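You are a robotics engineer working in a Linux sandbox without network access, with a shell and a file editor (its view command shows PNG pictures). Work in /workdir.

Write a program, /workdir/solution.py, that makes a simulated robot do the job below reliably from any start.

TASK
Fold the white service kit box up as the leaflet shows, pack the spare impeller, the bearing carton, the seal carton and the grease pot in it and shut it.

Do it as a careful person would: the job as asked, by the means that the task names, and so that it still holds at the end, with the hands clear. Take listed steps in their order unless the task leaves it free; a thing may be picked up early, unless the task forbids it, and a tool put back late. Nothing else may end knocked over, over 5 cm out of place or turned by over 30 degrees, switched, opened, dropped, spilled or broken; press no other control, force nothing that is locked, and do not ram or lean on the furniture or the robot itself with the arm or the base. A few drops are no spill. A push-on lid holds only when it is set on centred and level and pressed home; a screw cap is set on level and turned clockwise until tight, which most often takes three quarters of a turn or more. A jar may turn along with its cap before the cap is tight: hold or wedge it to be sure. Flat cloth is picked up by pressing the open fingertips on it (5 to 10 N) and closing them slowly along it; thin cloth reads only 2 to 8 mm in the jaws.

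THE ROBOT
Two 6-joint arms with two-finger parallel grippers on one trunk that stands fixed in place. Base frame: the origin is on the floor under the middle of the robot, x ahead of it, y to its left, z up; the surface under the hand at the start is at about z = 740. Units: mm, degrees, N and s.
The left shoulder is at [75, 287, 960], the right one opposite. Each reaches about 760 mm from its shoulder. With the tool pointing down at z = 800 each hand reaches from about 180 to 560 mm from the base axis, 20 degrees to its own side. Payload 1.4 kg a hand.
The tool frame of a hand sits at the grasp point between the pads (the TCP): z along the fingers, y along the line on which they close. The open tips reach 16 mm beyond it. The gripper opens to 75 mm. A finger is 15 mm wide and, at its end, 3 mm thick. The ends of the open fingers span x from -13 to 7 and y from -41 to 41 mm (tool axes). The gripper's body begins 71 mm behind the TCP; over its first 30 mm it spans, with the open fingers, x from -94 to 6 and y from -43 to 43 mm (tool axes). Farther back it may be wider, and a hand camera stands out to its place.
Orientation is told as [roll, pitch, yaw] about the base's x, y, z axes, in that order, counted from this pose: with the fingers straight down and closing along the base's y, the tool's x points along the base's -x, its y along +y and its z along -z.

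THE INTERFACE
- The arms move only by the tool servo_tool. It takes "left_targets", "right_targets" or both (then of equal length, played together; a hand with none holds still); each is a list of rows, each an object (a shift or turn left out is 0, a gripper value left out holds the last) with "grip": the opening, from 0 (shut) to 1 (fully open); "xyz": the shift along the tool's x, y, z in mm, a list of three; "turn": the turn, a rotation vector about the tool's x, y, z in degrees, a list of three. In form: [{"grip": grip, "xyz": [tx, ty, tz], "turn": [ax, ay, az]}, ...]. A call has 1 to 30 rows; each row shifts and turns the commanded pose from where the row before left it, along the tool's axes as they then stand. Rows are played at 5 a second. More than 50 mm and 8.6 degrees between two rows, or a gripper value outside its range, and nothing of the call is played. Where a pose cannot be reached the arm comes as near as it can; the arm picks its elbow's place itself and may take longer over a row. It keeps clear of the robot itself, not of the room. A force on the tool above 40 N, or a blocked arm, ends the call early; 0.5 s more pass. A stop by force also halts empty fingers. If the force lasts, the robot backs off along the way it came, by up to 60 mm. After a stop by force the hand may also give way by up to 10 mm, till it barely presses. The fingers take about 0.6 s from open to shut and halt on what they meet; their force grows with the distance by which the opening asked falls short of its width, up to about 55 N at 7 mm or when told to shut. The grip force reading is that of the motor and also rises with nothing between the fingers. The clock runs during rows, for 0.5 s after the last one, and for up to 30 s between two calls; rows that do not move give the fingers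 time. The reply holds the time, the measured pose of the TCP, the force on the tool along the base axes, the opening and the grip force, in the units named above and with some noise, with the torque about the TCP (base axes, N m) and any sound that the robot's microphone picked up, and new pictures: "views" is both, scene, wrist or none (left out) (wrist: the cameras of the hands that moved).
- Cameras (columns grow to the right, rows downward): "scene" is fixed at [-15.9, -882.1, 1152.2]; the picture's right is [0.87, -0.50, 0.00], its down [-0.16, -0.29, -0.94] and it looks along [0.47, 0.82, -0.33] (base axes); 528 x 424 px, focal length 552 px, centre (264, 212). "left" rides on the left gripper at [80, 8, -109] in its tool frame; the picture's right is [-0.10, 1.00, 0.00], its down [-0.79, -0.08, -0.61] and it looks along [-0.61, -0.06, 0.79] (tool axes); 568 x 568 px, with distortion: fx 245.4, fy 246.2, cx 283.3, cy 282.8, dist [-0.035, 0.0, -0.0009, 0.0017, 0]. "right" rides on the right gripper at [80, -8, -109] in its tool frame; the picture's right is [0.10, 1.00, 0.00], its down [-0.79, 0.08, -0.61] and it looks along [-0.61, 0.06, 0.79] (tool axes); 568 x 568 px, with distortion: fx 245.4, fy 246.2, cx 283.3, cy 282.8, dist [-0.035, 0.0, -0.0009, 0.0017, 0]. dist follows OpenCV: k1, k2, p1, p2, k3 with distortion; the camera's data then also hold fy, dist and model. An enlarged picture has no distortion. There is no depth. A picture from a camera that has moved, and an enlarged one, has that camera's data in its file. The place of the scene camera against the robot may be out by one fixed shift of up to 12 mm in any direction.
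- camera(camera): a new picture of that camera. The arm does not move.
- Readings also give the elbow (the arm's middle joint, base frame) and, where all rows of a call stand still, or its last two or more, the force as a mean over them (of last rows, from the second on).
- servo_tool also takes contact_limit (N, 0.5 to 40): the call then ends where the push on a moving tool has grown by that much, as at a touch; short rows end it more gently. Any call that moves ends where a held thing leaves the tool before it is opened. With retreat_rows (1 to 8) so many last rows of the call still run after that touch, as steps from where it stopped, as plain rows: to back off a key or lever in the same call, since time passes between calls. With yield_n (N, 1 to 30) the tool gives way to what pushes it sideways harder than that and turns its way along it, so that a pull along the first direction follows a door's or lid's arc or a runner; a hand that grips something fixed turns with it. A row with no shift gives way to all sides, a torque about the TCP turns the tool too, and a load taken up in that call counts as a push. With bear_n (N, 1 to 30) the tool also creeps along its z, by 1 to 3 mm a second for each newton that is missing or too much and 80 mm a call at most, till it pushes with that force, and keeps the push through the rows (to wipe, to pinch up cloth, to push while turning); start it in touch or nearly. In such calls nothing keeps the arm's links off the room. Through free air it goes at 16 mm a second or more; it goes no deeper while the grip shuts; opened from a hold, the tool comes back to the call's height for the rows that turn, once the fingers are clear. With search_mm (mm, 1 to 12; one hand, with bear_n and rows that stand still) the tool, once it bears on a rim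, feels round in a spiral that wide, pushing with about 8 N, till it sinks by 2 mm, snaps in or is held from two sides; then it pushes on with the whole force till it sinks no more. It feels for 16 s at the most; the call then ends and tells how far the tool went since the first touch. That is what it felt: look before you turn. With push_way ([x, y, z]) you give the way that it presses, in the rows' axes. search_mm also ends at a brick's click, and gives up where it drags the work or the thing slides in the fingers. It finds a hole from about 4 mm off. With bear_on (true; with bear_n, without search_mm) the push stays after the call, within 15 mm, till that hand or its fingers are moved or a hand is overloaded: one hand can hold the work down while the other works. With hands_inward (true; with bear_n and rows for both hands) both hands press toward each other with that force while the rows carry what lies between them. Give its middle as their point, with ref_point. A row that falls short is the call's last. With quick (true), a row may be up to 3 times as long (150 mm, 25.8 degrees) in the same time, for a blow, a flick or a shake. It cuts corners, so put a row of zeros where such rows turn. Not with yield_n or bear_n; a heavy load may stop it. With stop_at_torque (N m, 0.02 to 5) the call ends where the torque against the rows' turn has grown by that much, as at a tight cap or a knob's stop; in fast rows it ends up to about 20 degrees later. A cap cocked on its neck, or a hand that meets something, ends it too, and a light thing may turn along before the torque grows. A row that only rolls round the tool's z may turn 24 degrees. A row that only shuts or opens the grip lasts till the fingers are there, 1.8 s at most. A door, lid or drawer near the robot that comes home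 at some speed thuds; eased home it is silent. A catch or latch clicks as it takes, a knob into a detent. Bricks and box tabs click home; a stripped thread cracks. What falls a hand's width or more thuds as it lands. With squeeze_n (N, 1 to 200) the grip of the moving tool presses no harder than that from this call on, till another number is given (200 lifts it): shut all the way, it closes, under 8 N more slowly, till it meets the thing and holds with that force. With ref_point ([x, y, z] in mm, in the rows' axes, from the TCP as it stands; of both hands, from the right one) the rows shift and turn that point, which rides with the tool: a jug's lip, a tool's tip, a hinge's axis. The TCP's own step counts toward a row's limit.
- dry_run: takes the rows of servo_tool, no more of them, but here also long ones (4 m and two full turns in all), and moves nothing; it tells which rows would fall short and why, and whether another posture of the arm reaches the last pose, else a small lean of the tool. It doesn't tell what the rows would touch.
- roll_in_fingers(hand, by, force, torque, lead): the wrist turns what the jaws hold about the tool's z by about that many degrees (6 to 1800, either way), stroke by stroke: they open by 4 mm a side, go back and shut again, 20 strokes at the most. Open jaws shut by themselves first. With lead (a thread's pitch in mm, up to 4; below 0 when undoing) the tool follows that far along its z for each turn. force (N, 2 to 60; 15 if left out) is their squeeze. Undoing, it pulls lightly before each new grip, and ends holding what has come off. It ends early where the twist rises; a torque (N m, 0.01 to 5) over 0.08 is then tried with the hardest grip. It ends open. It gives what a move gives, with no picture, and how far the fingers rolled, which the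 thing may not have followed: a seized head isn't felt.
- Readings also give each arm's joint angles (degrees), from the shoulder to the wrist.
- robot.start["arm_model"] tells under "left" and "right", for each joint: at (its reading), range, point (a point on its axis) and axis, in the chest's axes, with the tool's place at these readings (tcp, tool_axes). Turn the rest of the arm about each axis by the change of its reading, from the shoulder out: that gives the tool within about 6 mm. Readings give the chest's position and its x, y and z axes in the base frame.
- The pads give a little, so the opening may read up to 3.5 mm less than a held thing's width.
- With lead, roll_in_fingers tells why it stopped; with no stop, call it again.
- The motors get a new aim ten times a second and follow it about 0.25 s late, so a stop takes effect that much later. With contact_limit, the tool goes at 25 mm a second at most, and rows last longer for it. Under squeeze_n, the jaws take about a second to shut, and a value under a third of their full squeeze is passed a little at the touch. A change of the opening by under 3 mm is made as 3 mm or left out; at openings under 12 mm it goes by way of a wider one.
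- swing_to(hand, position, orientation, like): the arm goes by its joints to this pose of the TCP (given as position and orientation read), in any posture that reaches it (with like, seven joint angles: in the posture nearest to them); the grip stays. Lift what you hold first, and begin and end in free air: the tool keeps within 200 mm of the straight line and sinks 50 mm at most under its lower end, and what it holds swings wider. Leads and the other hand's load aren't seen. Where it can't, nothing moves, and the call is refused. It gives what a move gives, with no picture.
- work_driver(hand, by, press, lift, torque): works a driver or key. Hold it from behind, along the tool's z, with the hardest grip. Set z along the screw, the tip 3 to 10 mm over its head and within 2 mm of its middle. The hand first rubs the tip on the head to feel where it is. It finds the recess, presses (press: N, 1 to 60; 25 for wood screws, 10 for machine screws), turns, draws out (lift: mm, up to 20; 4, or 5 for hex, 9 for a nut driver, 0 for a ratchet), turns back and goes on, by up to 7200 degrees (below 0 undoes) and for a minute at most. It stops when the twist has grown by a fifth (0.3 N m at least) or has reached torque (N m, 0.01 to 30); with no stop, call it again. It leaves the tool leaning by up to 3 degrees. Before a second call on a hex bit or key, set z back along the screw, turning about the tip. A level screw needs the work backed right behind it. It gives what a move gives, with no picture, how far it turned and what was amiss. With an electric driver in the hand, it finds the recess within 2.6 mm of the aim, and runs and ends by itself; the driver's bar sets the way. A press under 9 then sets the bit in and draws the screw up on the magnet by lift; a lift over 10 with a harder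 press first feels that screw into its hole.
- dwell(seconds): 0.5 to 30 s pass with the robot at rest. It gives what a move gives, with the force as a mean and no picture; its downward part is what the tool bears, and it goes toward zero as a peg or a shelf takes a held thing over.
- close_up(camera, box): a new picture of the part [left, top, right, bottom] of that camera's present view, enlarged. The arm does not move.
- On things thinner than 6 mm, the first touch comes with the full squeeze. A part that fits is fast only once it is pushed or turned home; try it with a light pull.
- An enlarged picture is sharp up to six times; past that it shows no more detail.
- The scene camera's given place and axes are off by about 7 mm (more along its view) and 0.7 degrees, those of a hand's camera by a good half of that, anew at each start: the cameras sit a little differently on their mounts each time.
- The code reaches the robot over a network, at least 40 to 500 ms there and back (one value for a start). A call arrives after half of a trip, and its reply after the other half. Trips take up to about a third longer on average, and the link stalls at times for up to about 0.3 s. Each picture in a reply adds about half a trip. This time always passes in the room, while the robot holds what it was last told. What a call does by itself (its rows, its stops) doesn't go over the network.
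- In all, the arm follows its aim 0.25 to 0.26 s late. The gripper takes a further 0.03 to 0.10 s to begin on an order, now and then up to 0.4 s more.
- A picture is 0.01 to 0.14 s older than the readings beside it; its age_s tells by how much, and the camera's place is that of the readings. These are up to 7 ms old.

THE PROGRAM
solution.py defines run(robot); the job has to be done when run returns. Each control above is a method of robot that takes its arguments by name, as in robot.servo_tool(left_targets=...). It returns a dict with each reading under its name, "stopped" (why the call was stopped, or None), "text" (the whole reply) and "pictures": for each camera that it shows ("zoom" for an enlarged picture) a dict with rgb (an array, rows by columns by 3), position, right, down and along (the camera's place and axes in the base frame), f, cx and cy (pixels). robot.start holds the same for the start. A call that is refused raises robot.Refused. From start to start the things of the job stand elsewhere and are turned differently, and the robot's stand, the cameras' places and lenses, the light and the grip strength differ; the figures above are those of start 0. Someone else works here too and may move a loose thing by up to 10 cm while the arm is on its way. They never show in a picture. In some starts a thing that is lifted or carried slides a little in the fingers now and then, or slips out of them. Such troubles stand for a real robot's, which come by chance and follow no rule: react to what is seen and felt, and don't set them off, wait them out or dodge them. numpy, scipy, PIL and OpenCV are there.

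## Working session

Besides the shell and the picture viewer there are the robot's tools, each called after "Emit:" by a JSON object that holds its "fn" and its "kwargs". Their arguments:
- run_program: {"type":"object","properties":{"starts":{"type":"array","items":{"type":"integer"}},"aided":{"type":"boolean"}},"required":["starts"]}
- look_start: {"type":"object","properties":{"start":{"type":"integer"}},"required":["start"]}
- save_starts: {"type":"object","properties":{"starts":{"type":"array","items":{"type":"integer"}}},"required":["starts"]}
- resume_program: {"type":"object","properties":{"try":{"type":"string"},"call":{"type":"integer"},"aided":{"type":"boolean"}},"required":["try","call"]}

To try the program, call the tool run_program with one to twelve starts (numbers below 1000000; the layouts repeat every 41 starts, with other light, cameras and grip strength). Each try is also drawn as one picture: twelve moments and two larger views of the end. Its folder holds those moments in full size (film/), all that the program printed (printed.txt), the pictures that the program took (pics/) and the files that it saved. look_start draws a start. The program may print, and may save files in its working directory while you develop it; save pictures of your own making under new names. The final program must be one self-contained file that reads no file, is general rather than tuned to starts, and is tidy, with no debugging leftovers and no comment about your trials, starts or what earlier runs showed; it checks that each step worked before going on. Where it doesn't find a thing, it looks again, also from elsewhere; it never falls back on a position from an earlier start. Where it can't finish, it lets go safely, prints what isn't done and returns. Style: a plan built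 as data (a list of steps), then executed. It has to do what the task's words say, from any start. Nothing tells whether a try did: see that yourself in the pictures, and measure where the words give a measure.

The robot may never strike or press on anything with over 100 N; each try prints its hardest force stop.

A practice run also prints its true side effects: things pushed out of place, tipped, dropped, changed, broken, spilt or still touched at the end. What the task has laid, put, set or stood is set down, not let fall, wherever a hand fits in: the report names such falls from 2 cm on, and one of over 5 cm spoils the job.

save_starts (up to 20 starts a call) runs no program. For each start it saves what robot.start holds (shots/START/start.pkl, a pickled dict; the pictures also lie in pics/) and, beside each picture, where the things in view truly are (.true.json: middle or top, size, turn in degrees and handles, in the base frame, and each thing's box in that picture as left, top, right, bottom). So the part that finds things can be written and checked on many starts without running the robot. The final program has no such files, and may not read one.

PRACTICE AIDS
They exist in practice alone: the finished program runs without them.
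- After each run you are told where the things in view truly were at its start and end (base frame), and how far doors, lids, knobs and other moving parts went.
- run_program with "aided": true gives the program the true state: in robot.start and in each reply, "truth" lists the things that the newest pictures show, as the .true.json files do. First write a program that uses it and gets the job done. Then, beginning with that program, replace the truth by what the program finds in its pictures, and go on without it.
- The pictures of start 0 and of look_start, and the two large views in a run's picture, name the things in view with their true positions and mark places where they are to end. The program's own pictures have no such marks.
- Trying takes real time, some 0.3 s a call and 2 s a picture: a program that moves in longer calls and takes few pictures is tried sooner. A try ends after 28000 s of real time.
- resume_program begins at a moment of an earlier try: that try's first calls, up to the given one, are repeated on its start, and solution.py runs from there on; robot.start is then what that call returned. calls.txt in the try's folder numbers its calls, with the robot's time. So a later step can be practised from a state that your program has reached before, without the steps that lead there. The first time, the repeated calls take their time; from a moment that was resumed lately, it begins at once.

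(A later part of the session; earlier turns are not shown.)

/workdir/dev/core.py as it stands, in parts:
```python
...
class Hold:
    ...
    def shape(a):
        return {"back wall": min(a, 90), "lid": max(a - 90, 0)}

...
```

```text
truly, at the start (base frame, mm): white service kit box middle [416.0, 52.0, 741.0], turned 143.0 degrees; spare impeller middle [481.0, 323.0, 749.0], turned -33.0 degrees; white service kit box inside top [415.0, 51.0, 743.0], turned 143.0 degrees; bearing carton middle [214.0, 363.0, 748.0], turned -23.0 degrees; seal carton middle [358.0, -358.0, 749.0], turned 157.0 degrees; grease pot middle [567.0, -391.0, 749.0], turned 20.0 degrees; white service kit box right front ear middle [388.0, 216.0, 741.0], turned to -0.0 degrees (shut 90.0, open 0.0); white service kit box right side middle [319.0, 126.0, 741.0], turned to 0.0 degrees (shut 90.0, open 0.0); white service kit box lid middle [283.0, -122.0, 741.0], turned to 0.0 degrees (shut 90.0, open 0.0); white service kit box left lid wing middle [370.0, -193.0, 741.0], turned to 0.0 degrees (shut 90.0, open 0.0); white service kit box back wall middle [348.0, -37.0, 741.0], turned to -0.0 degrees (shut 90.0, open 0.0); white service kit box lid flap middle [221.0, -204.0, 741.0], turned to 0.0 degrees (shut 90.0, open 0.0); white service kit box front wall middle [485.0, 141.0, 741.0], turned to -0.0 degrees (shut 90.0, open 0.0); white service kit box right lid wing middle [192.0, -57.0, 741.0], turned to 0.0 degrees (shut 90.0, open 0.0); white service kit box wall top middle [502.0, 164.0, 741.0], turned to -0.0 degrees (shut 90.0, open 0.0); white service kit box left back ear middle [445.0, -111.0, 741.0], turned to 0.0 degrees (shut 90.0, open 0.0)
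truly, at the end (base frame, mm): white service kit box middle [458.0, 112.0, 741.0], turned 158.0 degrees; spare impeller middle [359.0, 432.0, 749.0], turned -34.0 degrees; white service kit box inside top [458.0, 110.0, 743.0], turned 158.0 degrees; bearing carton middle [214.0, 363.0, 748.0], turned -23.0 degrees; seal carton middle [320.0, -501.0, 749.0], turned 0.0 degrees; grease pot middle [567.0, -391.0, 749.0], turned 20.0 degrees; white service kit box lid flap middle [386.0, -69.0, 946.0], turned to 0.2 degrees (shut 90.0, open 0.0); white service kit box right side middle [369.0, 148.0, 767.0], turned to 89.7 degrees (shut 90.0, open 0.0); white service kit box wall top middle [489.0, 190.0, 793.0], turned to 85.5 degrees (shut 90.0, open 0.0); white service kit box right lid wing middle [296.0, 8.0, 855.0], turned to 0.5 degrees (shut 90.0, open 0.0); white service kit box front wall middle [491.0, 193.0, 767.0], turned to 89.5 degrees (shut 90.0, open 0.0); white service kit box right back ear middle [364.0, 60.0, 767.0], turned to 89.7 degrees (shut 90.0, open 0.0); white service kit box lid middle [401.0, -32.0, 852.0], turned to 24.1 degrees (shut 90.0, open 0.0); white service kit box left lid wing middle [504.0, -75.0, 855.0], turned to 1.1 degrees (shut 90.0, open 0.0); white service kit box back wall middle [419.0, 14.0, 759.0], turned to 43.2 degrees (shut 90.0, open 0.0); white service kit box left side middle [548.0, 76.0, 767.0], turned to 89.0 degrees (shut 90.0, open 0.0)
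truly, parts that move: white service kit box right front ear turns from 90 (shut) to 0 (open) degrees: -0 at the start, -14.4 to 154.8 on the way, 89.6 at the end; white service kit box right side turns from 90 (shut) to 0 (open) degrees: 0 at the start, 0 to 141.6 on the way, 89.7 at the end; white service kit box lid turns from 90 (shut) to 0 (open) degrees: 0 at the start, -0.6 to 51.3 on the way, 24.1 at the end; white service kit box left lid wing turns from 90 (shut) to 0 (open) degrees: 0 at the start, 0 to 1.4 on the way, 1.1 at the end; white service kit box back wall turns from 90 (shut) to 0 (open) degrees: -0 at the start, -1.5 to 90.5 on the way, 43.2 at the end; white service kit box lid flap turns from 90 (shut) to 0 (open) degrees: 0 at the start, 0 to 1.4 on the way, 0.2 at the end; white service kit box front wall turns from 90 (shut) to 0 (open) degrees: -0 at the start, -0.4 to 91.7 on the way, 89.5 at the end; white service kit box right lid wing turns from 90 (shut) to 0 (open) degrees: 0 at the start, 0 to 0.7 on the way, 0.5 at the end
fold the back wall up: the box can't be made out
fold the back wall up: the box can't be made out
fold the left wing in: there is no place for the box at which that can be done
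fold the left wing in: the box can't be made out
fold the left wing in: the box can't be made out
fold the left wing in: there is no place for the box at which that can be done
fold the left wing in: the box can't be made out
fold the left wing in: the box can't be made out
fold the left wing in: there is no place for the box at which that can be done
fold the left wing in: the box can't be made out
fold the left wing in: the box can't be made out
fold the left wing in: there is no place for the box at which that can be done
fold the left wing in: the box can't be made out
fold the left wing in: the box can't be made out
fold the left wing in: there is no place for the box at which that can be done
fold the left wing in: the box can't be made out
fold the left wing in: the box can't be made out
fold the left wing in: there is no place for the box at which that can be done
fold the left wing in: the box can't be made out
fold the left wing in: the box can't be made out
Not done: fold the left wing in, fold the right wing in, fold the flap in, set the tray square, pack the impeller, pack the bearing carton, pack the seal carton, pack the grease pot, shut the lid

start 77: the program ran to its end; ended at 1640 s after 792 calls; force stops 0; side effects: none; picture: runs/088_start77/film.png
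truly, at the start (base frame, mm): white service kit box middle [502.0, -59.0, 741.0], turned 149.0 degrees; spare impeller middle [641.0, 172.0, 749.0], turned 21.0 degrees; white service kit box inside top [501.0, -60.0, 743.0], turned 149.0 degrees; bearing carton middle [461.0, 240.0, 748.0], turned -109.0 degrees; seal carton middle [645.0, -524.0, 749.0], turned 139.0 degrees; grease pot middle [663.0, -317.0, 749.0], turned 87.0 degrees; white service kit box right lid wing middle [290.0, -190.0, 741.0], turned to 0.0 degrees (shut 90.0, open 0.0); white service kit box lid middle [387.0, -246.0, 741.0], turned to 0.0 degrees (shut 90.0, open 0.0); white service kit box lid flap middle [334.0, -333.0, 741.0], turned to 0.0 degrees (shut 90.0, open 0.0); white service kit box right back ear middle [339.0, -91.0, 741.0], turned to 0.0 degrees (shut 90.0, open 0.0); white service kit box back wall middle [443.0, -155.0, 741.0], turned to -0.0 degrees (shut 90.0, open 0.0); white service kit box left lid wing middle [481.0, -307.0, 741.0], turned to 0.0 degrees (shut 90.0, open 0.0); white service kit box left back ear middle [548.0, -218.0, 741.0], turned to 0.0 degrees (shut 90.0, open 0.0); white service kit box right side middle [398.0, 5.0, 741.0], turned to 0.0 degrees (shut 90.0, open 0.0); white service kit box left side middle [606.0, -123.0, 741.0], turned to 0.0 degrees (shut 90.0, open 0.0); white service kit box right front ear middle [457.0, 101.0, 741.0], turned to -0.0 degrees (shut 90.0, open 0.0)
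truly, at the end (base frame, mm): white service kit box middle [395.0, 46.0, 741.0], turned -167.0 degrees; white service kit box wall top middle [376.0, 127.0, 793.0], turned to 77.6 degrees (shut 90.0, open 0.0); white service kit box front wall middle [375.0, 130.0, 767.0], turned to 89.6 degrees (shut 90.0, open 0.0); white service kit box inner wall middle [377.0, 123.0, 769.0], turned to 101.4 degrees (shut 90.0, open 0.0); white service kit box lid flap middle [378.0, 119.0, 767.0], turned to 85.7 degrees (shut 90.0, open 0.0); white service kit box right back ear middle [348.0, -51.0, 767.0], turned to 89.7 degrees (shut 90.0, open 0.0); white service kit box lid middle [397.0, 39.0, 790.0], turned to 94.0 degrees (shut 90.0, open 0.0); white service kit box back wall middle [416.0, -40.0, 767.0], turned to 87.6 degrees (shut 90.0, open 0.0); white service kit box right side middle [301.0, 23.0, 767.0], turned to 89.5 degrees (shut 90.0, open 0.0); white service kit box right lid wing middle [306.0, 20.0, 770.0], turned to 88.9 degrees (shut 90.0, open 0.0); white service kit box left side middle [489.0, 68.0, 767.0], turned to 90.7 degrees (shut 90.0, open 0.0); white service kit box left lid wing middle [486.0, 63.0, 770.0], turned to 89.3 degrees (shut 90.0, open 0.0)
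truly, parts that move: white service kit box right lid wing turns from 90 (shut) to 0 (open) degrees: 0 at the start, 0 to 152.7 on the way, 88.9 at the end; white service kit box lid turns from 90 (shut) to 0 (open) degrees: 0 at the start, -1 to 94 on the way, 94 at the end; white service kit box lid flap turns from 90 (shut) to 0 (open) degrees: 0 at the start, -20.5 to 98.7 on the way, 85.7 at the end; white service kit box right back ear turns from 90 (shut) to 0 (open) degrees: 0 at the start, -8.2 to 155.3 on the way, 89.7 at the end; white service kit box back wall turns from 90 (shut) to 0 (open) degrees: -0 at the start, -1.1 to 90.5 on the way, 87.6 at the end; white service kit box left lid wing turns from 90 (shut) to 0 (open) degrees: 0 at the start, 0 to 153.7 on the way, 89.3 at the end; white service kit box left back ear turns from 90 (shut) to 0 (open) degrees: 0 at the start, -23.3 to 150.1 on the way, 89.5 at the end; white service kit box right side turns from 90 (shut) to 0 (open) degrees: 0 at the start, 0 to 138.6 on the way, 89.5 at the end
The box is folded, packed and shut.

start 78: the program ran to its end; ended at 778 s after 364 calls; force stops 0; side effects: none; picture: runs/088_start78/film.png
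truly, at the start (base frame, mm): white service kit box middle [316.0, 30.0, 741.0], turned -170.0 degrees; spare impeller middle [550.0, 205.0, 749.0], turned -5.0 degrees; white service kit box inside top [316.0, 28.0, 743.0], turned -170.0 degrees; bearing carton middle [312.0, 330.0, 748.0], turned -105.0 degrees; seal carton middle [378.0, -448.0, 749.0], turned 116.0 degrees; grease pot middle [247.0, -363.0, 749.0], turned 135.0 degrees; white service kit box back wall middle [335.0, -81.0, 741.0], turned to -0.0 degrees (shut 90.0, open 0.0); white service kit box lid middle [353.0, -186.0, 741.0], turned to 0.0 degrees (shut 90.0, open 0.0); white service kit box right back ear middle [215.0, -102.0, 741.0], turned to 0.0 degrees (shut 90.0, open 0.0); white service kit box right lid wing middle [244.0, -209.0, 741.0], turned to 0.0 degrees (shut 90.0, open 0.0); white service kit box left lid wing middle [464.0, -170.0, 741.0], turned to 0.0 degrees (shut 90.0, open 0.0); white service kit box left back ear middle [455.0, -59.0, 741.0], turned to 0.0 degrees (shut 90.0, open 0.0); white service kit box lid flap middle [371.0, -287.0, 741.0], turned to 0.0 degrees (shut 90.0, open 0.0); white service kit box right side middle [195.0, 9.0, 741.0], turned to 0.0 degrees (shut 90.0, open 0.0); white service kit box front wall middle [296.0, 140.0, 741.0], turned to -0.0 degrees (shut 90.0, open 0.0); white service kit box wall top middle [291.0, 169.0, 741.0], turned to -0.0 degrees (shut 90.0, open 0.0)
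truly, at the end (base frame, mm): white service kit box middle [387.0, 26.0, 742.0], turned -172.0 degrees; spare impeller middle [377.0, 438.0, 749.0], turned 24.0 degrees; white service kit box inside top [388.0, 24.0, 743.0], turned -172.0 degrees; bearing carton middle [474.0, 413.0, 748.0], turned 119.0 degrees; seal carton middle [378.0, -448.0, 749.0], turned 116.0 degrees; grease pot middle [343.0, -552.0, 749.0], turned -17.0 degrees; white service kit box right lid wing middle [306.0, -210.0, 742.0], turned to 0.2 degrees (shut 90.0, open 0.0); white service kit box inner wall middle [365.0, 194.0, 742.0], turned to -0.0 degrees (shut 90.0, open 0.0); white service kit box lid flap middle [429.0, -294.0, 742.0], turned to 0.1 degrees (shut 90.0, open 0.0); white service kit box right front ear middle [271.0, 124.0, 767.0], turned to -6.1 degrees (shut 90.0, open 0.0); white service kit box wall top middle [369.0, 165.0, 742.0], turned to 0.4 degrees (shut 90.0, open 0.0); white service kit box lid middle [416.0, -192.0, 741.0], turned to 0.0 degrees (shut 90.0, open 0.0); white service kit box front wall middle [373.0, 137.0, 742.0], turned to 0.1 degrees (shut 90.0, open 0.0); white service kit box right back ear middle [301.0, -98.0, 767.0], turned to -6.0 degrees (shut 90.0, open 0.0); white service kit box left front ear middle [450.0, 121.0, 773.0], turned to 83.5 degrees (shut 90.0, open 0.0); white service kit box back wall middle [402.0, -86.0, 742.0], turned to -0.0 degrees (shut 90.0, open 0.0)
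truly, parts that move: white service kit box back wall turns from 90 (shut) to 0 (open) degrees: -0 at the start, -0.2 to 13.4 on the way, -0 at the end; white service kit box lid turns from 90 (shut) to 0 (open) degrees: 0 at the start, -0.1 to 0.1 on the way, 0 at the end; white service kit box right back ear turns from 90 (shut) to 0 (open) degrees: 0 at the start, -18.5 to 0 on the way, -6 at the end; white service kit box right lid wing turns from 90 (shut) to 0 (open) degrees: 0 at the start, 0 to 0.2 on the way, 0.2 at the end; white service kit box left lid wing turns from 90 (shut) to 0 (open) degrees: 0 at the start, 0 to 1.4 on the way, 1.2 at the end; white service kit box left back ear turns from 90 (shut) to 0 (open) degrees: 0 at the start, -21.4 to 0.2 on the way, -7.9 at the end; white service kit box lid flap turns from 90 (shut) to 0 (open) degrees: 0 at the start, 0 to 0.1 on the way, 0.1 at the end; white service kit box right side turns from 90 (shut) to 0 (open) degrees: 0 at the start, 0 to 142.9 on the way, 84.3 at the end
Not done: fold the left front ear in, fold the right front ear in, fold the left back ear in, fold the right back ear in, lift the front wall, roll the front wall into its slots, lift the back wall, fold the back wall up, fold the left wing in, fold the right wing in, fold the flap in, set the tray square, pack the impeller, pack the bearing carton, pack the seal carton, pack the grease pot, shut the lid

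start 79: the program ran to its end; ended at 1647 s after 758 calls; force stops 0; side effects: none; picture: runs/088_start79/film.png
truly, at the start (base frame, mm): white service kit box middle [391.0, -161.0, 741.0], turned -11.0 degrees; spare impeller middle [382.0, 307.0, 749.0], turned -11.0 degrees; white service kit box inside top [391.0, -159.0, 743.0], turned -11.0 degrees; bearing carton middle [282.0, 250.0, 748.0], turned 175.0 degrees; seal carton middle [412.0, -440.0, 749.0], turned 104.0 degrees; grease pot middle [544.0, -425.0, 749.0], turned 136.0 degrees; white service kit box left lid wing middle [326.0, 79.0, 741.0], turned to 0.0 degrees (shut 90.0, open 0.0); white service kit box left back ear middle [294.0, -27.0, 741.0], turned to 0.0 degrees (shut 90.0, open 0.0); white service kit box lid middle [435.0, 54.0, 741.0], turned to 0.0 degrees (shut 90.0, open 0.0); white service kit box back wall middle [413.0, -51.0, 741.0], turned to -0.0 degrees (shut 90.0, open 0.0); white service kit box left side middle [271.0, -137.0, 741.0], turned to 0.0 degrees (shut 90.0, open 0.0); white service kit box lid flap middle [455.0, 154.0, 741.0], turned to 0.0 degrees (shut 90.0, open 0.0); white service kit box inner wall middle [357.0, -327.0, 741.0], turned to -0.0 degrees (shut 90.0, open 0.0); white service kit box right lid wing middle [545.0, 35.0, 741.0], turned to 0.0 degrees (shut 90.0, open 0.0); white service kit box right back ear middle [533.0, -76.0, 741.0], turned to 0.0 degrees (shut 90.0, open 0.0); white service kit box left front ear middle [249.0, -247.0, 741.0], turned to -0.0 degrees (shut 90.0, open 0.0)
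truly, at the end (base frame, mm): white service kit box middle [380.0, -45.0, 741.0], turned -12.0 degrees; white service kit box wall top middle [363.0, -126.0, 793.0], turned to 83.1 degrees (shut 90.0, open 0.0); white service kit box front wall middle [362.0, -130.0, 767.0], turned to 89.5 degrees (shut 90.0, open 0.0); white service kit box inner wall middle [364.0, -123.0, 768.0], turned to 96.1 degrees (shut 90.0, open 0.0); white service kit box left back ear middle [330.0, 51.0, 767.0], turned to 89.6 degrees (shut 90.0, open 0.0); white service kit box lid middle [381.0, -38.0, 790.0], turned to 94.2 degrees (shut 90.0, open 0.0); white service kit box left side middle [285.0, -25.0, 767.0], turned to 89.6 degrees (shut 90.0, open 0.0); white service kit box left lid wing middle [290.0, -22.0, 770.0], turned to 88.9 degrees (shut 90.0, open 0.0); white service kit box back wall middle [398.0, 41.0, 767.0], turned to 87.6 degrees (shut 90.0, open 0.0); white service kit box right side middle [474.0, -64.0, 767.0], turned to 89.7 degrees (shut 90.0, open 0.0); white service kit box right lid wing middle [471.0, -59.0, 770.0], turned to 89.2 degrees (shut 90.0, open 0.0)
truly, parts that move: white service kit box left lid wing turns from 90 (shut) to 0 (open) degrees: 0 at the start, 0 to 152.9 on the way, 88.9 at the end; white service kit box left back ear turns from 90 (shut) to 0 (open) degrees: 0 at the start, -21 to 154.7 on the way, 89.6 at the end; white service kit box lid turns from 90 (shut) to 0 (open) degrees: 0 at the start, -0.6 to 94.2 on the way, 94.2 at the end; white service kit box back wall turns from 90 (shut) to 0 (open) degrees: -0 at the start, -0.2 to 90.5 on the way, 87.6 at the end; white service kit box left side turns from 90 (shut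) to 0 (open) degrees: 0 at the start, 0 to 143.8 on the way, 89.6 at the end; white service kit box lid flap turns from 90 (shut) to 0 (open) degrees: 0 at the start, -18.5 to 100.2 on the way, 85.5 at the end; white service kit box inner wall turns from 90 (shut) to 0 (open) degrees: -0 at the start, -0.1 to 113.5 on the way, 96.1 at the end; white service kit box right lid wing turns from 90 (shut) to 0 (open) degrees: 0 at the start, -0.3 to 154 on the way, 89.2 at the end
shut the lid: stopped in row 3 (right hand): the held thing left the tool; the commanded pose is now the measured one
fold the right wing in: there is no place for the box at which that can be done
fold the left wing in: there is no place for the box at which that can be done
The box is folded, packed and shut.

start 80: the program ran to its end; ended at 1484 s after 737 calls; force stops 0; side effects: none; picture: runs/088_start80/film.png
truly, at the start (base frame, mm): white service kit box middle [362.0, 41.0, 741.0], turned 175.0 degrees; spare impeller middle [386.0, 339.0, 749.0], turned 108.0 degrees; white service kit box inside top [362.0, 39.0, 743.0], turned 175.0 degrees; bearing carton middle [623.0, 296.0, 748.0], turned -7.0 degrees; seal carton middle [351.0, -364.0, 749.0], turned -164.0 degrees; grease pot middle [486.0, -484.0, 749.0], turned 64.0 degrees; white service kit box lid middle [341.0, -178.0, 741.0], turned to 0.0 degrees (shut 90.0, open 0.0); white service kit box right lid wing middle [230.0, -170.0, 741.0], turned to 0.0 degrees (shut 90.0, open 0.0); white service kit box back wall middle [352.0, -71.0, 741.0], turned to -0.0 degrees (shut 90.0, open 0.0); white service kit box right back ear middle [230.0, -59.0, 741.0], turned to 0.0 degrees (shut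 90.0, open 0.0); white service kit box right front ear middle [251.0, 164.0, 741.0], turned to -0.0 degrees (shut 90.0, open 0.0); white service kit box front wall middle [373.0, 152.0, 741.0], turned to -0.0 degrees (shut 90.0, open 0.0); white service kit box wall top middle [376.0, 181.0, 741.0], turned to -0.0 degrees (shut 90.0, open 0.0); white service kit box lid flap middle [332.0, -280.0, 741.0], turned to 0.0 degrees (shut 90.0, open 0.0); white service kit box inner wall middle [378.0, 209.0, 741.0], turned to -0.0 degrees (shut 90.0, open 0.0); white service kit box right side middle [241.0, 52.0, 741.0], turned to 0.0 degrees (shut 90.0, open 0.0)
truly, at the end (base frame, mm): white service kit box middle [392.0, 48.0, 741.0], turned -175.0 degrees; spare impeller middle [427.0, 83.0, 752.0], turned 51.0 degrees; white service kit box inside top [392.0, 47.0, 743.0], turned -175.0 degrees; bearing carton middle [340.0, 89.0, 751.0], turned -84.0 degrees; white service kit box wall top middle [384.0, 131.0, 793.0], turned to 78.4 degrees (shut 90.0, open 0.0); white service kit box front wall middle [384.0, 135.0, 767.0], turned to 89.6 degrees (shut 90.0, open 0.0); white service kit box inner wall middle [384.0, 128.0, 769.0], turned to 100.7 degrees (shut 90.0, open 0.0); white service kit box lid flap middle [385.0, 123.0, 768.0], turned to 86.1 degrees (shut 90.0, open 0.0); white service kit box right back ear middle [332.0, -41.0, 767.0], turned to 89.5 degrees (shut 90.0, open 0.0); white service kit box right side middle [296.0, 40.0, 767.0], turned to 90.5 degrees (shut 90.0, open 0.0); white service kit box right lid wing middle [300.0, 36.0, 771.0], turned to 88.4 degrees (shut 90.0, open 0.0); white service kit box lid middle [392.0, 41.0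, 791.0], turned to 93.6 degrees (shut 90.0, open 0.0); white service kit box back wall middle [400.0, -39.0, 767.0], turned to 87.6 degrees (shut 90.0, open 0.0); white service kit box left back ear middle [467.0, -29.0, 767.0], turned to 89.5 degrees (shut 90.0, open 0.0); white service kit box left lid wing middle [484.0, 52.0, 771.0], turned to 88.7 degrees (shut 90.0, open 0.0); white service kit box left side middle [488.0, 57.0, 767.0], turned to 89.9 degrees (shut 90.0, open 0.0)
truly, parts that move: white service kit box lid turns from 90 (shut) to 0 (open) degrees: 0 at the start, -1.1 to 93.6 on the way, 93.6 at the end; white service kit box right lid wing turns from 90 (shut) to 0 (open) degrees: 0 at the start, 0 to 152.5 on the way, 88.4 at the end; white service kit box back wall turns from 90 (shut) to 0 (open) degrees: -0 at the start, -1.5 to 90.5 on the way, 87.6 at the end; white service kit box right back ear turns from 90 (shut) to 0 (open) degrees: 0 at the start, -14.7 to 155.2 on the way, 89.5 at the end; white service kit box right front ear turns from 90 (shut) to 0 (open) degrees: -0 at the start, -14.7 to 154.5 on the way, 89.6 at the end; white service kit box front wall turns from 90 (shut) to 0 (open) degrees: -0 at the start, -0.1 to 90.7 on the way, 89.6 at the end; white service kit box wall top turns from 90 (shut) to 0 (open) degrees: -0 at the start, -1.5 to 97.2 on the way, 78.4 at the end; white service kit box lid flap turns from 90 (shut) to 0 (open) degrees: 0 at the start, -22.5 to 98.2 on the way, 86.1 at the end
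fold the left front ear in: the card is not flat in the fingers
fold the left back ear in: the card is not flat in the fingers
fold the left back ear in: the card is not flat in the fingers
The box is folded, packed and shut.

start 83: the program ran to its end; ended at 1515 s after 737 calls; force stops 0; side effects: none; picture: runs/088_start83/film.png
truly, at the start (base frame, mm): white service kit box middle [303.0, 37.0, 741.0], turned 160.0 degrees; spare impeller middle [311.0, 327.0, 749.0], turned 17.0 degrees; white service kit box inside top [302.0, 35.0, 743.0], turned 160.0 degrees; bearing carton middle [402.0, 371.0, 748.0], turned 163.0 degrees; seal carton middle [395.0, -254.0, 749.0], turned -134.0 degrees; grease pot middle [491.0, -367.0, 749.0], turned -115.0 degrees; white service kit box inner wall middle [360.0, 197.0, 741.0], turned to -0.0 degrees (shut 90.0, open 0.0); white service kit box wall top middle [351.0, 170.0, 741.0], turned to -0.0 degrees (shut 90.0, open 0.0); white service kit box left back ear middle [380.0, -109.0, 741.0], turned to 0.0 degrees (shut 90.0, open 0.0); white service kit box back wall middle [265.0, -69.0, 741.0], turned to -0.0 degrees (shut 90.0, open 0.0); white service kit box front wall middle [341.0, 143.0, 741.0], turned to -0.0 degrees (shut 90.0, open 0.0); white service kit box right front ear middle [226.0, 184.0, 741.0], turned to -0.0 degrees (shut 90.0, open 0.0); white service kit box left lid wing middle [333.0, -210.0, 741.0], turned to 0.0 degrees (shut 90.0, open 0.0); white service kit box lid middle [229.0, -169.0, 741.0], turned to 0.0 degrees (shut 90.0, open 0.0); white service kit box left side middle [418.0, -4.0, 741.0], turned to 0.0 degrees (shut 90.0, open 0.0); white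 service kit box left front ear middle [456.0, 102.0, 741.0], turned to -0.0 degrees (shut 90.0, open 0.0)
truly, at the end (base frame, mm): white service kit box middle [396.0, 47.0, 741.0], turned -175.0 degrees; spare impeller middle [428.0, 83.0, 752.0], turned -8.0 degrees; white service kit box inside top [396.0, 45.0, 743.0], turned -175.0 degrees; bearing carton middle [344.0, 82.0, 751.0], turned 5.0 degrees; white service kit box wall top middle [388.0, 130.0, 793.0], turned to 82.2 degrees (shut 90.0, open 0.0); white service kit box front wall middle [388.0, 133.0, 767.0], turned to 89.5 degrees (shut 90.0, open 0.0); white service kit box inner wall middle [389.0, 126.0, 768.0], turned to 96.9 degrees (shut 90.0, open 0.0); white service kit box lid flap middle [389.0, 121.0, 765.0], turned to 85.1 degrees (shut 90.0, open 0.0); white service kit box right back ear middle [336.0, -43.0, 767.0], turned to 89.6 degrees (shut 90.0, open 0.0); white service kit box right side middle [300.0, 38.0, 767.0], turned to 89.7 degrees (shut 90.0, open 0.0); white service kit box lid middle [397.0, 40.0, 789.0], turned to 94.7 degrees (shut 90.0, open 0.0); white service kit box right lid wing middle [305.0, 33.0, 769.0], turned to 88.6 degrees (shut 90.0, open 0.0); white service kit box back wall middle [404.0, -41.0, 767.0], turned to 87.7 degrees (shut 90.0, open 0.0); white service kit box left side middle [493.0, 56.0, 767.0], turned to 89.7 degrees (shut 90.0, open 0.0); white service kit box left lid wing middle [489.0, 51.0, 769.0], turned to 89.0 degrees (shut 90.0, open 0.0); white service kit box left back ear middle [472.0, -30.0, 767.0], turned to 89.6 degrees (shut 90.0, open 0.0)
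truly, parts that move: white service kit box inner wall turns from 90 (shut) to 0 (open) degrees: -0 at the start, -0 to 113.1 on the way, 96.9 at the end; white service kit box wall top turns from 90 (shut) to 0 (open) degrees: -0 at the start, -0.1 to 97.2 on the way, 82.2 at the end; white service kit box left back ear turns from 90 (shut) to 0 (open) degrees: 0 at the start, -18.8 to 153.7 on the way, 89.6 at the end; white service kit box back wall turns from 90 (shut) to 0 (open) degrees: -0 at the start, -1 to 90.5 on the way, 87.7 at the end; white service kit box front wall turns from 90 (shut) to 0 (open) degrees: -0 at the start, -0.1 to 90.8 on the way, 89.5 at the end; white service kit box right front ear turns from 90 (shut) to 0 (open) degrees: -0 at the start, -30.6 to 154.6 on the way, 89.6 at the end; white service kit box left lid wing turns from 90 (shut) to 0 (open) degrees: 0 at the start, 0 to 153.4 on the way, 89 at the end; white service kit box lid turns from 90 (shut) to 0 (open) degrees: 0 at the start, -0.7 to 94.7 on the way, 94.7 at the end
The box is folded, packed and shut.

start 114: the program ran to its end; ended at 1795 s after 1013 calls; force stops 0; side effects: none; picture: runs/088_start114/film.png
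truly, at the start (base frame, mm): white service kit box middle [359.0, -86.0, 741.0], turned 10.0 degrees; spare impeller middle [505.0, 233.0, 749.0], turned 146.0 degrees; white service kit box inside top [359.0, -84.0, 743.0], turned 10.0 degrees; bearing carton middle [475.0, 395.0, 748.0], turned 79.0 degrees; seal carton middle [357.0, -470.0, 749.0], turned 140.0 degrees; grease pot middle [283.0, -484.0, 749.0], turned -81.0 degrees; white service kit box front wall middle [379.0, -196.0, 741.0], turned to -0.0 degrees (shut 90.0, open 0.0); white service kit box wall top middle [384.0, -225.0, 741.0], turned to -0.0 degrees (shut 90.0, open 0.0); white service kit box inner wall middle [389.0, -253.0, 741.0], turned to -0.0 degrees (shut 90.0, open 0.0); white service kit box left front ear middle [259.0, -218.0, 741.0], turned to -0.0 degrees (shut 90.0, open 0.0); white service kit box left side middle [239.0, -107.0, 741.0], turned to 0.0 degrees (shut 90.0, open 0.0); white service kit box left lid wing middle [210.0, 114.0, 741.0], turned to 0.0 degrees (shut 90.0, open 0.0); white service kit box lid middle [321.0, 130.0, 741.0], turned to 0.0 degrees (shut 90.0, open 0.0); white service kit box back wall middle [340.0, 25.0, 741.0], turned to -0.0 degrees (shut 90.0, open 0.0); white service kit box left back ear middle [220.0, 3.0, 741.0], turned to 0.0 degrees (shut 90.0, open 0.0); white service kit box right front ear middle [499.0, -175.0, 741.0], turned to -0.0 degrees (shut 90.0, open 0.0)
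truly, at the end (base frame, mm): white service kit box middle [383.0, -4.0, 741.0], turned -12.0 degrees; white service kit box wall top middle [366.0, -86.0, 793.0], turned to 78.1 degrees (shut 90.0, open 0.0); white service kit box left back ear middle [332.0, 91.0, 767.0], turned to 89.7 degrees (shut 90.0, open 0.0); white service kit box front wall middle [365.0, -89.0, 767.0], turned to 89.6 degrees (shut 90.0, open 0.0); white service kit box inner wall middle [367.0, -82.0, 769.0], turned to 100.9 degrees (shut 90.0, open 0.0); white service kit box back wall middle [400.0, 82.0, 767.0], turned to 87.6 degrees (shut 90.0, open 0.0); white service kit box left lid wing middle [293.0, 19.0, 771.0], turned to 89.1 degrees (shut 90.0, open 0.0); white service kit box left side middle [288.0, 15.0, 767.0], turned to 89.5 degrees (shut 90.0, open 0.0); white service kit box lid middle [384.0, 3.0, 791.0], turned to 93.6 degrees (shut 90.0, open 0.0); white service kit box right side middle [477.0, -23.0, 767.0], turned to 89.5 degrees (shut 90.0, open 0.0); white service kit box right lid wing middle [474.0, -18.0, 771.0], turned to 88.9 degrees (shut 90.0, open 0.0); service kit leaflet middle [641.0, -133.0, 873.0], turned -75.0 degrees
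truly, parts that move: white service kit box front wall turns from 90 (shut) to 0 (open) degrees: -0 at the start, -0.1 to 92 on the way, 89.6 at the end; white service kit box wall top turns from 90 (shut) to 0 (open) degrees: -0 at the start, -0.2 to 97 on the way, 78.1 at the end; white service kit box inner wall turns from 90 (shut) to 0 (open) degrees: -0 at the start, -0 to 112.2 on the way, 100.9 at the end; white service kit box left front ear turns from 90 (shut) to 0 (open) degrees: -0 at the start, -10.6 to 154.8 on the way, 89.9 at the end; white service kit box left side turns from 90 (shut) to 0 (open) degrees: 0 at the start, 0 to 139.7 on the way, 89.5 at the end; white service kit box left lid wing turns from 90 (shut) to 0 (open) degrees: 0 at the start, -12.7 to 153 on the way, 89.1 at the end; white service kit box lid turns from 90 (shut) to 0 (open) degrees: 0 at the start, -0.9 to 93.6 on the way, 93.6 at the end; white service kit box back wall turns from 90 (shut) to 0 (open) degrees: -0 at the start, -0.6 to 90.5 on the way, 87.6 at the end
fold the left side up: there is no place for the box at which that can be done
fold the left side up: there is no place for the box at which that can be done
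fold the right side up: stopped in row 5 (left hand): the held thing left the tool; the commanded pose is now the measured one
The box is folded, packed and shut.
```

View /workdir/runs/088_start40/film.png

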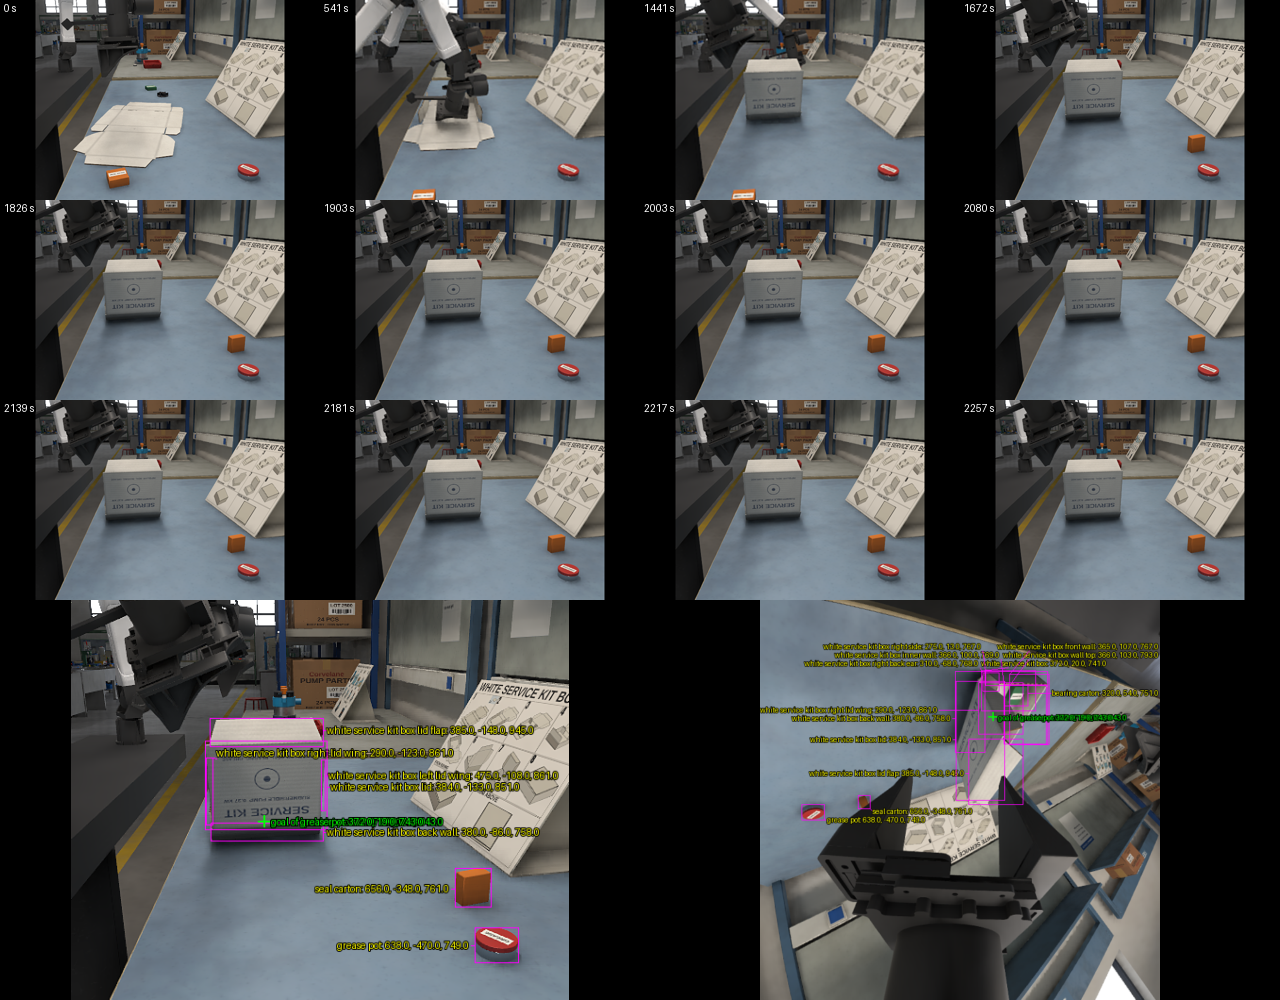

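```bash
cd /workdir; head -5 runs/088_start40/calls.txt | cut -c1-200; ls runs/088_start40/pics | wc -l; ls runs/088_start40/pics | head -20; cat runs/088_start40/pics/$(ls runs/088_start40/pics | grep json | sed -n 40p) | head -c 900
```

```text
1 9.8 s servo_tool
2 10.3 s close_up
3 11.1 s camera
4 15.1 s servo_tool
5 15.7 s close_up
868
000_left.json
000_left.png
000_right.json
000_right.png
000_scene.json
000_scene.png
003_zoom.json
003_zoom.png
004_left.json
004_left.png
007_zoom.json
007_zoom.png
008_left.json
008_left.png
010_zoom.json
010_zoom.png
012_left.json
012_left.png
015_zoom.json
015_zoom.png
{"position": [320.6, -462.8, 910.9], "right": [0.9884, 0.1449, -0.0454], "down": [0.1426, -0.7834, 0.6049], "along": [0.0521, -0.6043, -0.795], "f": 631.1, "cx": 268.7, "cy": 497.3, "age_s": 0.032}
```

```bash
cd /workdir/runs/088_start40; awk '$2>1500 && $2<1700' calls.txt | tr '\n' ';' | sed 's/ s / /g; s/servo_tool/S/g' | cut -c1-2500; echo; ls -l --time-style=full-iso pics/*.png | awk '{print $9}' | sed 's|pics/||' | tr '\n' ' ' | cut -c 2400-4200
```

```text
618 1504.8 S;619 1507.4 S;620 1508.6 swing_to;621 1509.9 S;622 1511.1 swing_to;623 1518.3 S;624 1521.4 S;625 1521.8 camera;626 1525.1 S;627 1527.2 S;628 1528.6 S;629 1530.7 S;630 1533.4 S;631 1533.9 close_up;632 1541.3 S;633 1544.6 S;634 1545.1 close_up;635 1545.7 close_up;636 1546.6 camera;637 1547.3 camera;638 1548.1 camera;639 1552.9 S;640 1553.5 close_up;641 1558.1 S;642 1558.6 camera;643 1559.2 camera;644 1559.8 camera;645 1564.6 S;646 1565.2 close_up;647 1570.0 S;648 1570.5 camera;649 1571.3 camera;650 1572.0 camera;651 1576.8 S;652 1577.2 close_up;653 1582.0 S;654 1582.4 camera;655 1583.2 camera;656 1583.9 camera;657 1588.7 S;658 1589.1 close_up;659 1593.8 S;660 1594.3 camera;661 1595.0 camera;662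 1595.7 camera;663 1600.5 S;664 1601.0 close_up;665 1605.7 S;666 1606.1 camera;667 1606.9 camera;668 1607.5 camera;669 1612.2 S;670 1612.6 close_up;671 1617.0 S;672 1617.6 camera;673 1618.3 camera;674 1619.0 camera;675 1623.5 S;676 1623.9 close_up;677 1625.6 S;678 1627.2 S;679 1629.5 S;680 1633.8 S;681 1634.2 close_up;682 1635.0 close_up;683 1635.9 camera;684 1636.7 camera;685 1637.3 camera;686 1641.9 S;687 1642.3 close_up;688 1646.7 S;689 1647.2 camera;690 1647.9 camera;691 1648.6 camera;692 1653.1 S;693 1653.7 close_up;694 1658.1 S;695 1658.7 camera;696 1659.3 camera;697 1660.0 camera;698 1664.8 S;699 1665.2 close_up;700 1670.0 S;701 1670.4 camera;702 1671.0 camera;703 1671.8 camera;704 1676.3 S;705 1676.8 close_up;706 1681.2 S;707 1681.7 camera;708 1682.4 camera;709 1683.2 camera;710 1688.0 S;711 1688.4 close_up;712 1693.2 S;713 1693.7 camera;714 1694.3 camera;715 1695.1 camera;716 1699.8 S;

png 502_zoom.png 503_zoom.png 504_left.png 505_right.png 506_scene.png 508_left.png 514_zoom.png 515_zoom.png 516_left.png 517_right.png 518_scene.png 519_zoom.png 520_zoom.png 522_right.png 527_right.png 542_zoom.png 543_zoom.png 544_left.png 545_right.png 546_scene.png 548_left.png 554_zoom.png 555_zoom.png 557_right.png 562_right.png 577_zoom.png 578_zoom.png 579_left.png 580_right.png 581_scene.png 583_left.png 589_zoom.png 590_zoom.png 592_right.png 597_right.png 613_zoom.png 614_zoom.png 615_left.png 616_right.png 617_scene.png 619_left.png 625_zoom.png 626_zoom.png 627_zoom.png 628_zoom.png 630_zoom.png 638_left.png 644_zoom.png 646_zoom.png 647_zoom.png 650_zoom.png 652_zoom.png 659_left.png 665_zoom.png 667_zoom.png 668_zoom.png 670_zoom.png 684_right.png 690_zoom.png 693_zoom.png 694_zoom.png 695_left.png 696_right.png 697_scene.png 699_zoom.png 701_left.png 702_right.png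 703_scene.png 705_zoom.png 707_left.png 708_right.png 709_scene.png 711_zoom.png 713_left.png 714_right.png 715_scene.png 717_zoom.png 719_left.png 720_right.png 721_scene.png 723_zoom.png 725_left.png 726_right.png 727_scene.png 729_zoom.png 731_left.png 732_right.png 733_scene.png 735_zoom.png 740_zoom.png 741_zoom.png 742_left.png 743_right.png 744_scene.png 746_zoom.png 748_left.png 749_right.png 750_scene.png 752_zoom.png 754_left.png 755_right.png 756_scene.png 758_zoom.png 760_left.png 761_right.png 762_scene.png 764_zoom.png 766_left.png 767_right.png 768_scene.png 770_zoom.png 772_left.png 773_right.png 774_scene.png 776_zoom.png 778_left.png 779_right.png 780_scene.png 782_zoom.png 787_zoom.png 788_zoom.png 789_left.png 790_right.png 791_scene.png 793_zoom.png 795_left.png 796_right.png 797_scene.png 799_zoom.png 801_left.png 802_right.png 803_scene.png 805_zoom.png 807_left.png 808_
```

```bash
cd /workdir; cat > dev/mont.py <<'E'
import sys,glob,cv2,numpy as np
run=sys.argv[1]; size=int(sys.argv[2]); cols=int(sys.argv[3]); ims=[]
for n in sys.argv[4:]:
    for f in sorted(glob.glob(f'/workdir/runs/{run}/pics/{int(n):03d}_*.png')):
        im=cv2.imread(f); s=size/max(im.shape[:2]); im=cv2.resize(im,None,fx=s,fy=s,interpolation=cv2.INTER_AREA)
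        o=np.zeros((size,size,3),np.uint8); o[:im.shape[0],:im.shape[1]]=im; cv2.putText(o,f.split('/')[-1][:-4],(3,14),0,.5,(0,255,255),1); ims.append(o)
while len(ims)%cols: ims.append(ims[0]*0)
cv2.imwrite('/tmp/m.png',np.vstack([np.hstack(ims[i:i+cols]) for i in range(0,len(ims),cols)]))
E
python3 dev/mont.py 088_start40 330 4 667 668 670 684 690 693 694 697 699 705 711 717; awk '$1>=606 && $1<=634' runs/088_start40/calls.txt | tr '\n' ';'
```

```text
606 1474.1 s servo_tool;607 1474.5 s close_up;608 1479.0 s servo_tool;609 1479.4 s close_up;610 1480.2 s close_up;611 1485.3 s servo_tool;612 1485.8 s close_up;613 1487.6 s servo_tool;614 1489.8 s servo_tool;615 1491.1 s servo_tool;616 1495.6 s servo_tool;617 1497.6 s servo_tool;618 1504.8 s servo_tool;619 1507.4 s servo_tool;620 1508.6 s swing_to;621 1509.9 s servo_tool;622 1511.1 s swing_to;623 1518.3 s servo_tool;624 1521.4 s servo_tool;625 1521.8 s camera;626 1525.1 s servo_tool;627 1527.2 s servo_tool;628 1528.6 s servo_tool;629 1530.7 s servo_tool;630 1533.4 s servo_tool;631 1533.9 s close_up;632 1541.3 s servo_tool;633 1544.6 s servo_tool;634 1545.1 s close_up;
```

View /tmp/m.png

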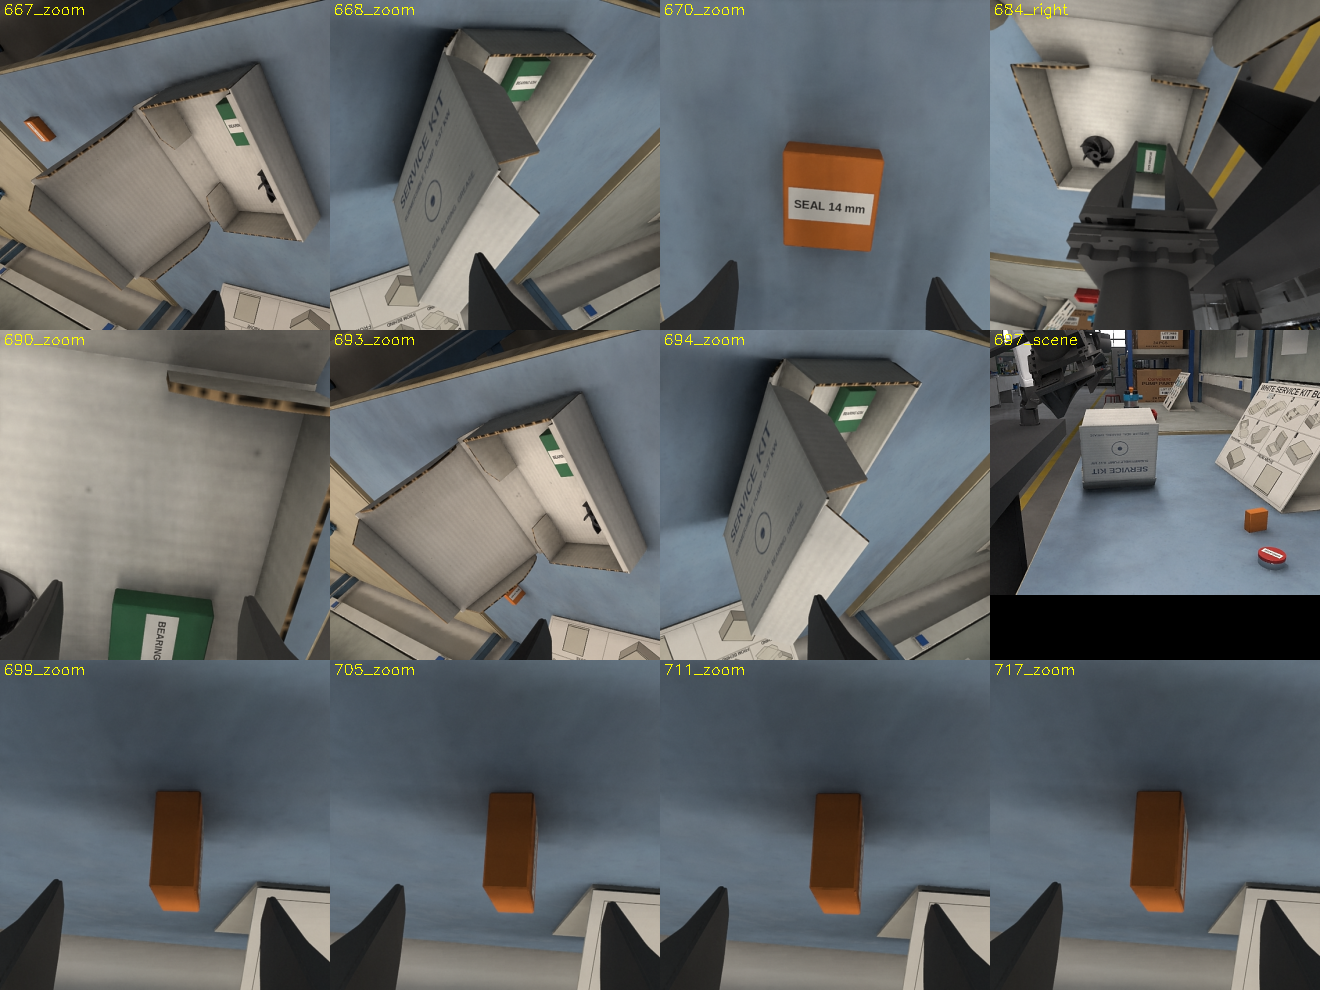

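```bash
cd /workdir; for r in runs/0[6-8]*; do [ -f $r/log.txt ] && awk -v R=$(basename $r) '/^STEP/{s=$0} /^ITEM/{it=$0; n=$2} /^ODD.*left the tool/{ if ($2-n<12 && n>0) {print R, "|", s, "|", it, "|", substr($0,1,50); getline; print "    ", substr($0,1,160)} } /not in the fingers/{print R, s, "|", $0}' $r/log.txt; done; ls -d runs/0[6-8]* | wc -l; grep -l "pack the grease" runs/0[6-8]*/log.txt | wc -l;  grep -h "^ITEM" runs/0[6-8]*/log.txt | grep -E "tilt[1-9][0-9]" | head
```

```text
080_start1 | STEP 29 lift the left side | ITEM 36 seal r off2 @381,-256,740 d-13,-2 y-1 tilt0 | ODD 42 stopped in row 8 (right hand): the held thi
     42 travel r@-236,435,38 e0,0,0 r0,0,0 F-2,0,-1 w30/0 sea383,-447,749,-180,0
080_start9 | STEP 140 lift the left side | ITEM 147 seal r off3 @510,-387,740 d5,3 y0 tilt0 | ODD 152 stopped in row 5 (right hand): the held th
     152 shift_ite r@-170,401,40 e0,0,0 r0,0,0 F0,1,1 w30/0
081_start1 | STEP 758 pack the bearing carton | ITEM 762 bear l off2 @390,370,740 d-12,-1 y-1 tilt0 | ODD 768 stopped in row 20 (left hand): the held th
     SOUND 768 ['heard: thud']
081_start12 | STEP 595 pack the seal carton | ITEM 597 seal r off2 @365,-470,740 d0,1 y-1 tilt0 | ODD 603 stopped in row 5 (right hand): the held th
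     603 travel r@5,542,121 e0,0,0 r0,0,0 F-2,2,1 w30/0 sea409,-532,749,2,0
081_start20 | STEP 569 pack the impeller | ITEM 571 impe l off8 @275,348,740 d3,-2 y12 tilt0 | ODD 577 stopped in row 14 (left hand): the held th
     SOUND 577 ['heard: thud']
082_start12 | STEP 31 lift the right side | ITEM 38 seal r off1 @585,-374,740 d-2,-1 y-0 tilt0 | ODD 44 stopped in row 8 (right hand): the held thi
     44 travel r@-7,468,42 e0,0,0 r0,0,0 F3,-1,1 w30/0 sea501,-426,749,39,0
082_start20 | STEP 28 lift the right side | ITEM 49 seal r off7 @590,-344,740 d-3,-3 y0 tilt0 | ODD 54 stopped in row 6 (right hand): the held thi
     54 shift_ite r@-269,330,41 e0,0,0 r0,0,0 F0,0,2 w31/0
082_start42 | STEP 31 lift the right side | ITEM 38 seal r off2 @381,-258,740 d-13,-4 y-1 tilt0 | ODD 43 stopped in row 5 (right hand): the held thi
     43 shift_ite r@-188,243,41 e0,0,0 r0,0,0 F0,0,2 w31/0 sea402,-256,749,-137,0
085_start5 | STEP 31 lift the right side | ITEM 36 impe l off3 @470,227,740 d-6,12 y26 tilt0 | ODD 41 stopped in row 5 (left hand): the held thin
     41 shift_ite l@-50,-273,44 e0,0,0 r0,0,0 F1,0,0 w44/0 imp481,215,749,-110,0
085_start5 | STEP 671 pack the seal carton | ITEM 676 seal r off2 @245,-420,740 d10,5 y2 tilt0 | ODD 682 stopped in row 9 (right hand): the held th
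     SOUND 682 ['heard: thud']
085_start5 | STEP 724 pack the grease pot | ITEM 726 grea r off3 @410,-519,740 d14,9 y-41 tilt0 | ODD 732 stopped in row 12 (right hand): the held t
     SOUND 732 ['heard: thud']
087_start10 STEP 44 lift the right side | SAYS 72 lift the right side: the seal carton is not in the fingers
087_start14 | STEP 44 lift the right side | ITEM 51 bear l off1 @609,284,740 d-11,1 y0 tilt0 | ODD 56 stopped in row 6 (left hand): the held thin
     56 shift_ite l@-213,-233,46 e0,0,0 r0,0,0 F0,0,1 w38/0 bea616,286,748,-96,0
087_start14 | STEP 44 lift the right side | ITEM 88 seal r off1 @586,-371,740 d-7,1 y0 tilt0 | ODD 93 stopped in row 6 (right hand): the held thi
     93 shift_ite r@-60,408,43 e0,0,0 r0,0,0 F0,0,1 w32/0
087_start16 | STEP 611 pack the bearing carton | ITEM 615 bear l off1 @438,458,740 d-4,3 y0 tilt0 | ODD 621 stopped in row 16 (left hand): the held th
     SOUND 621 ['heard: thud']
087_start21 | STEP 562 pack the bearing carton | ITEM 564 bear l off1 @311,511,740 d5,-1 y0 tilt0 | ODD 569 stopped in row 5 (left hand): the held thi
     569 shift_ite l@39,-499,40 e0,0,0 r0,0,0 F0,0,1 w39/0
087_start25 STEP 43 lift the right side | SAYS 53 lift the right side: the impeller is not in the fingers
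087_start26 | STEP 614 shut the lid | ITEM 611 grea r off5 @337,-15,743 d-5,5 y15 tilt0 | ODD 622 stopped in row 3 (left hand): the held thi
     622 shut_lid l@-3,-79,34 e0,0,0 r0,0,0 F-1,0,-3 w26/10 box392,13,745,-177,2 sea434,-19,757,92,2 gre342,-20,756,79,2
114
37
```

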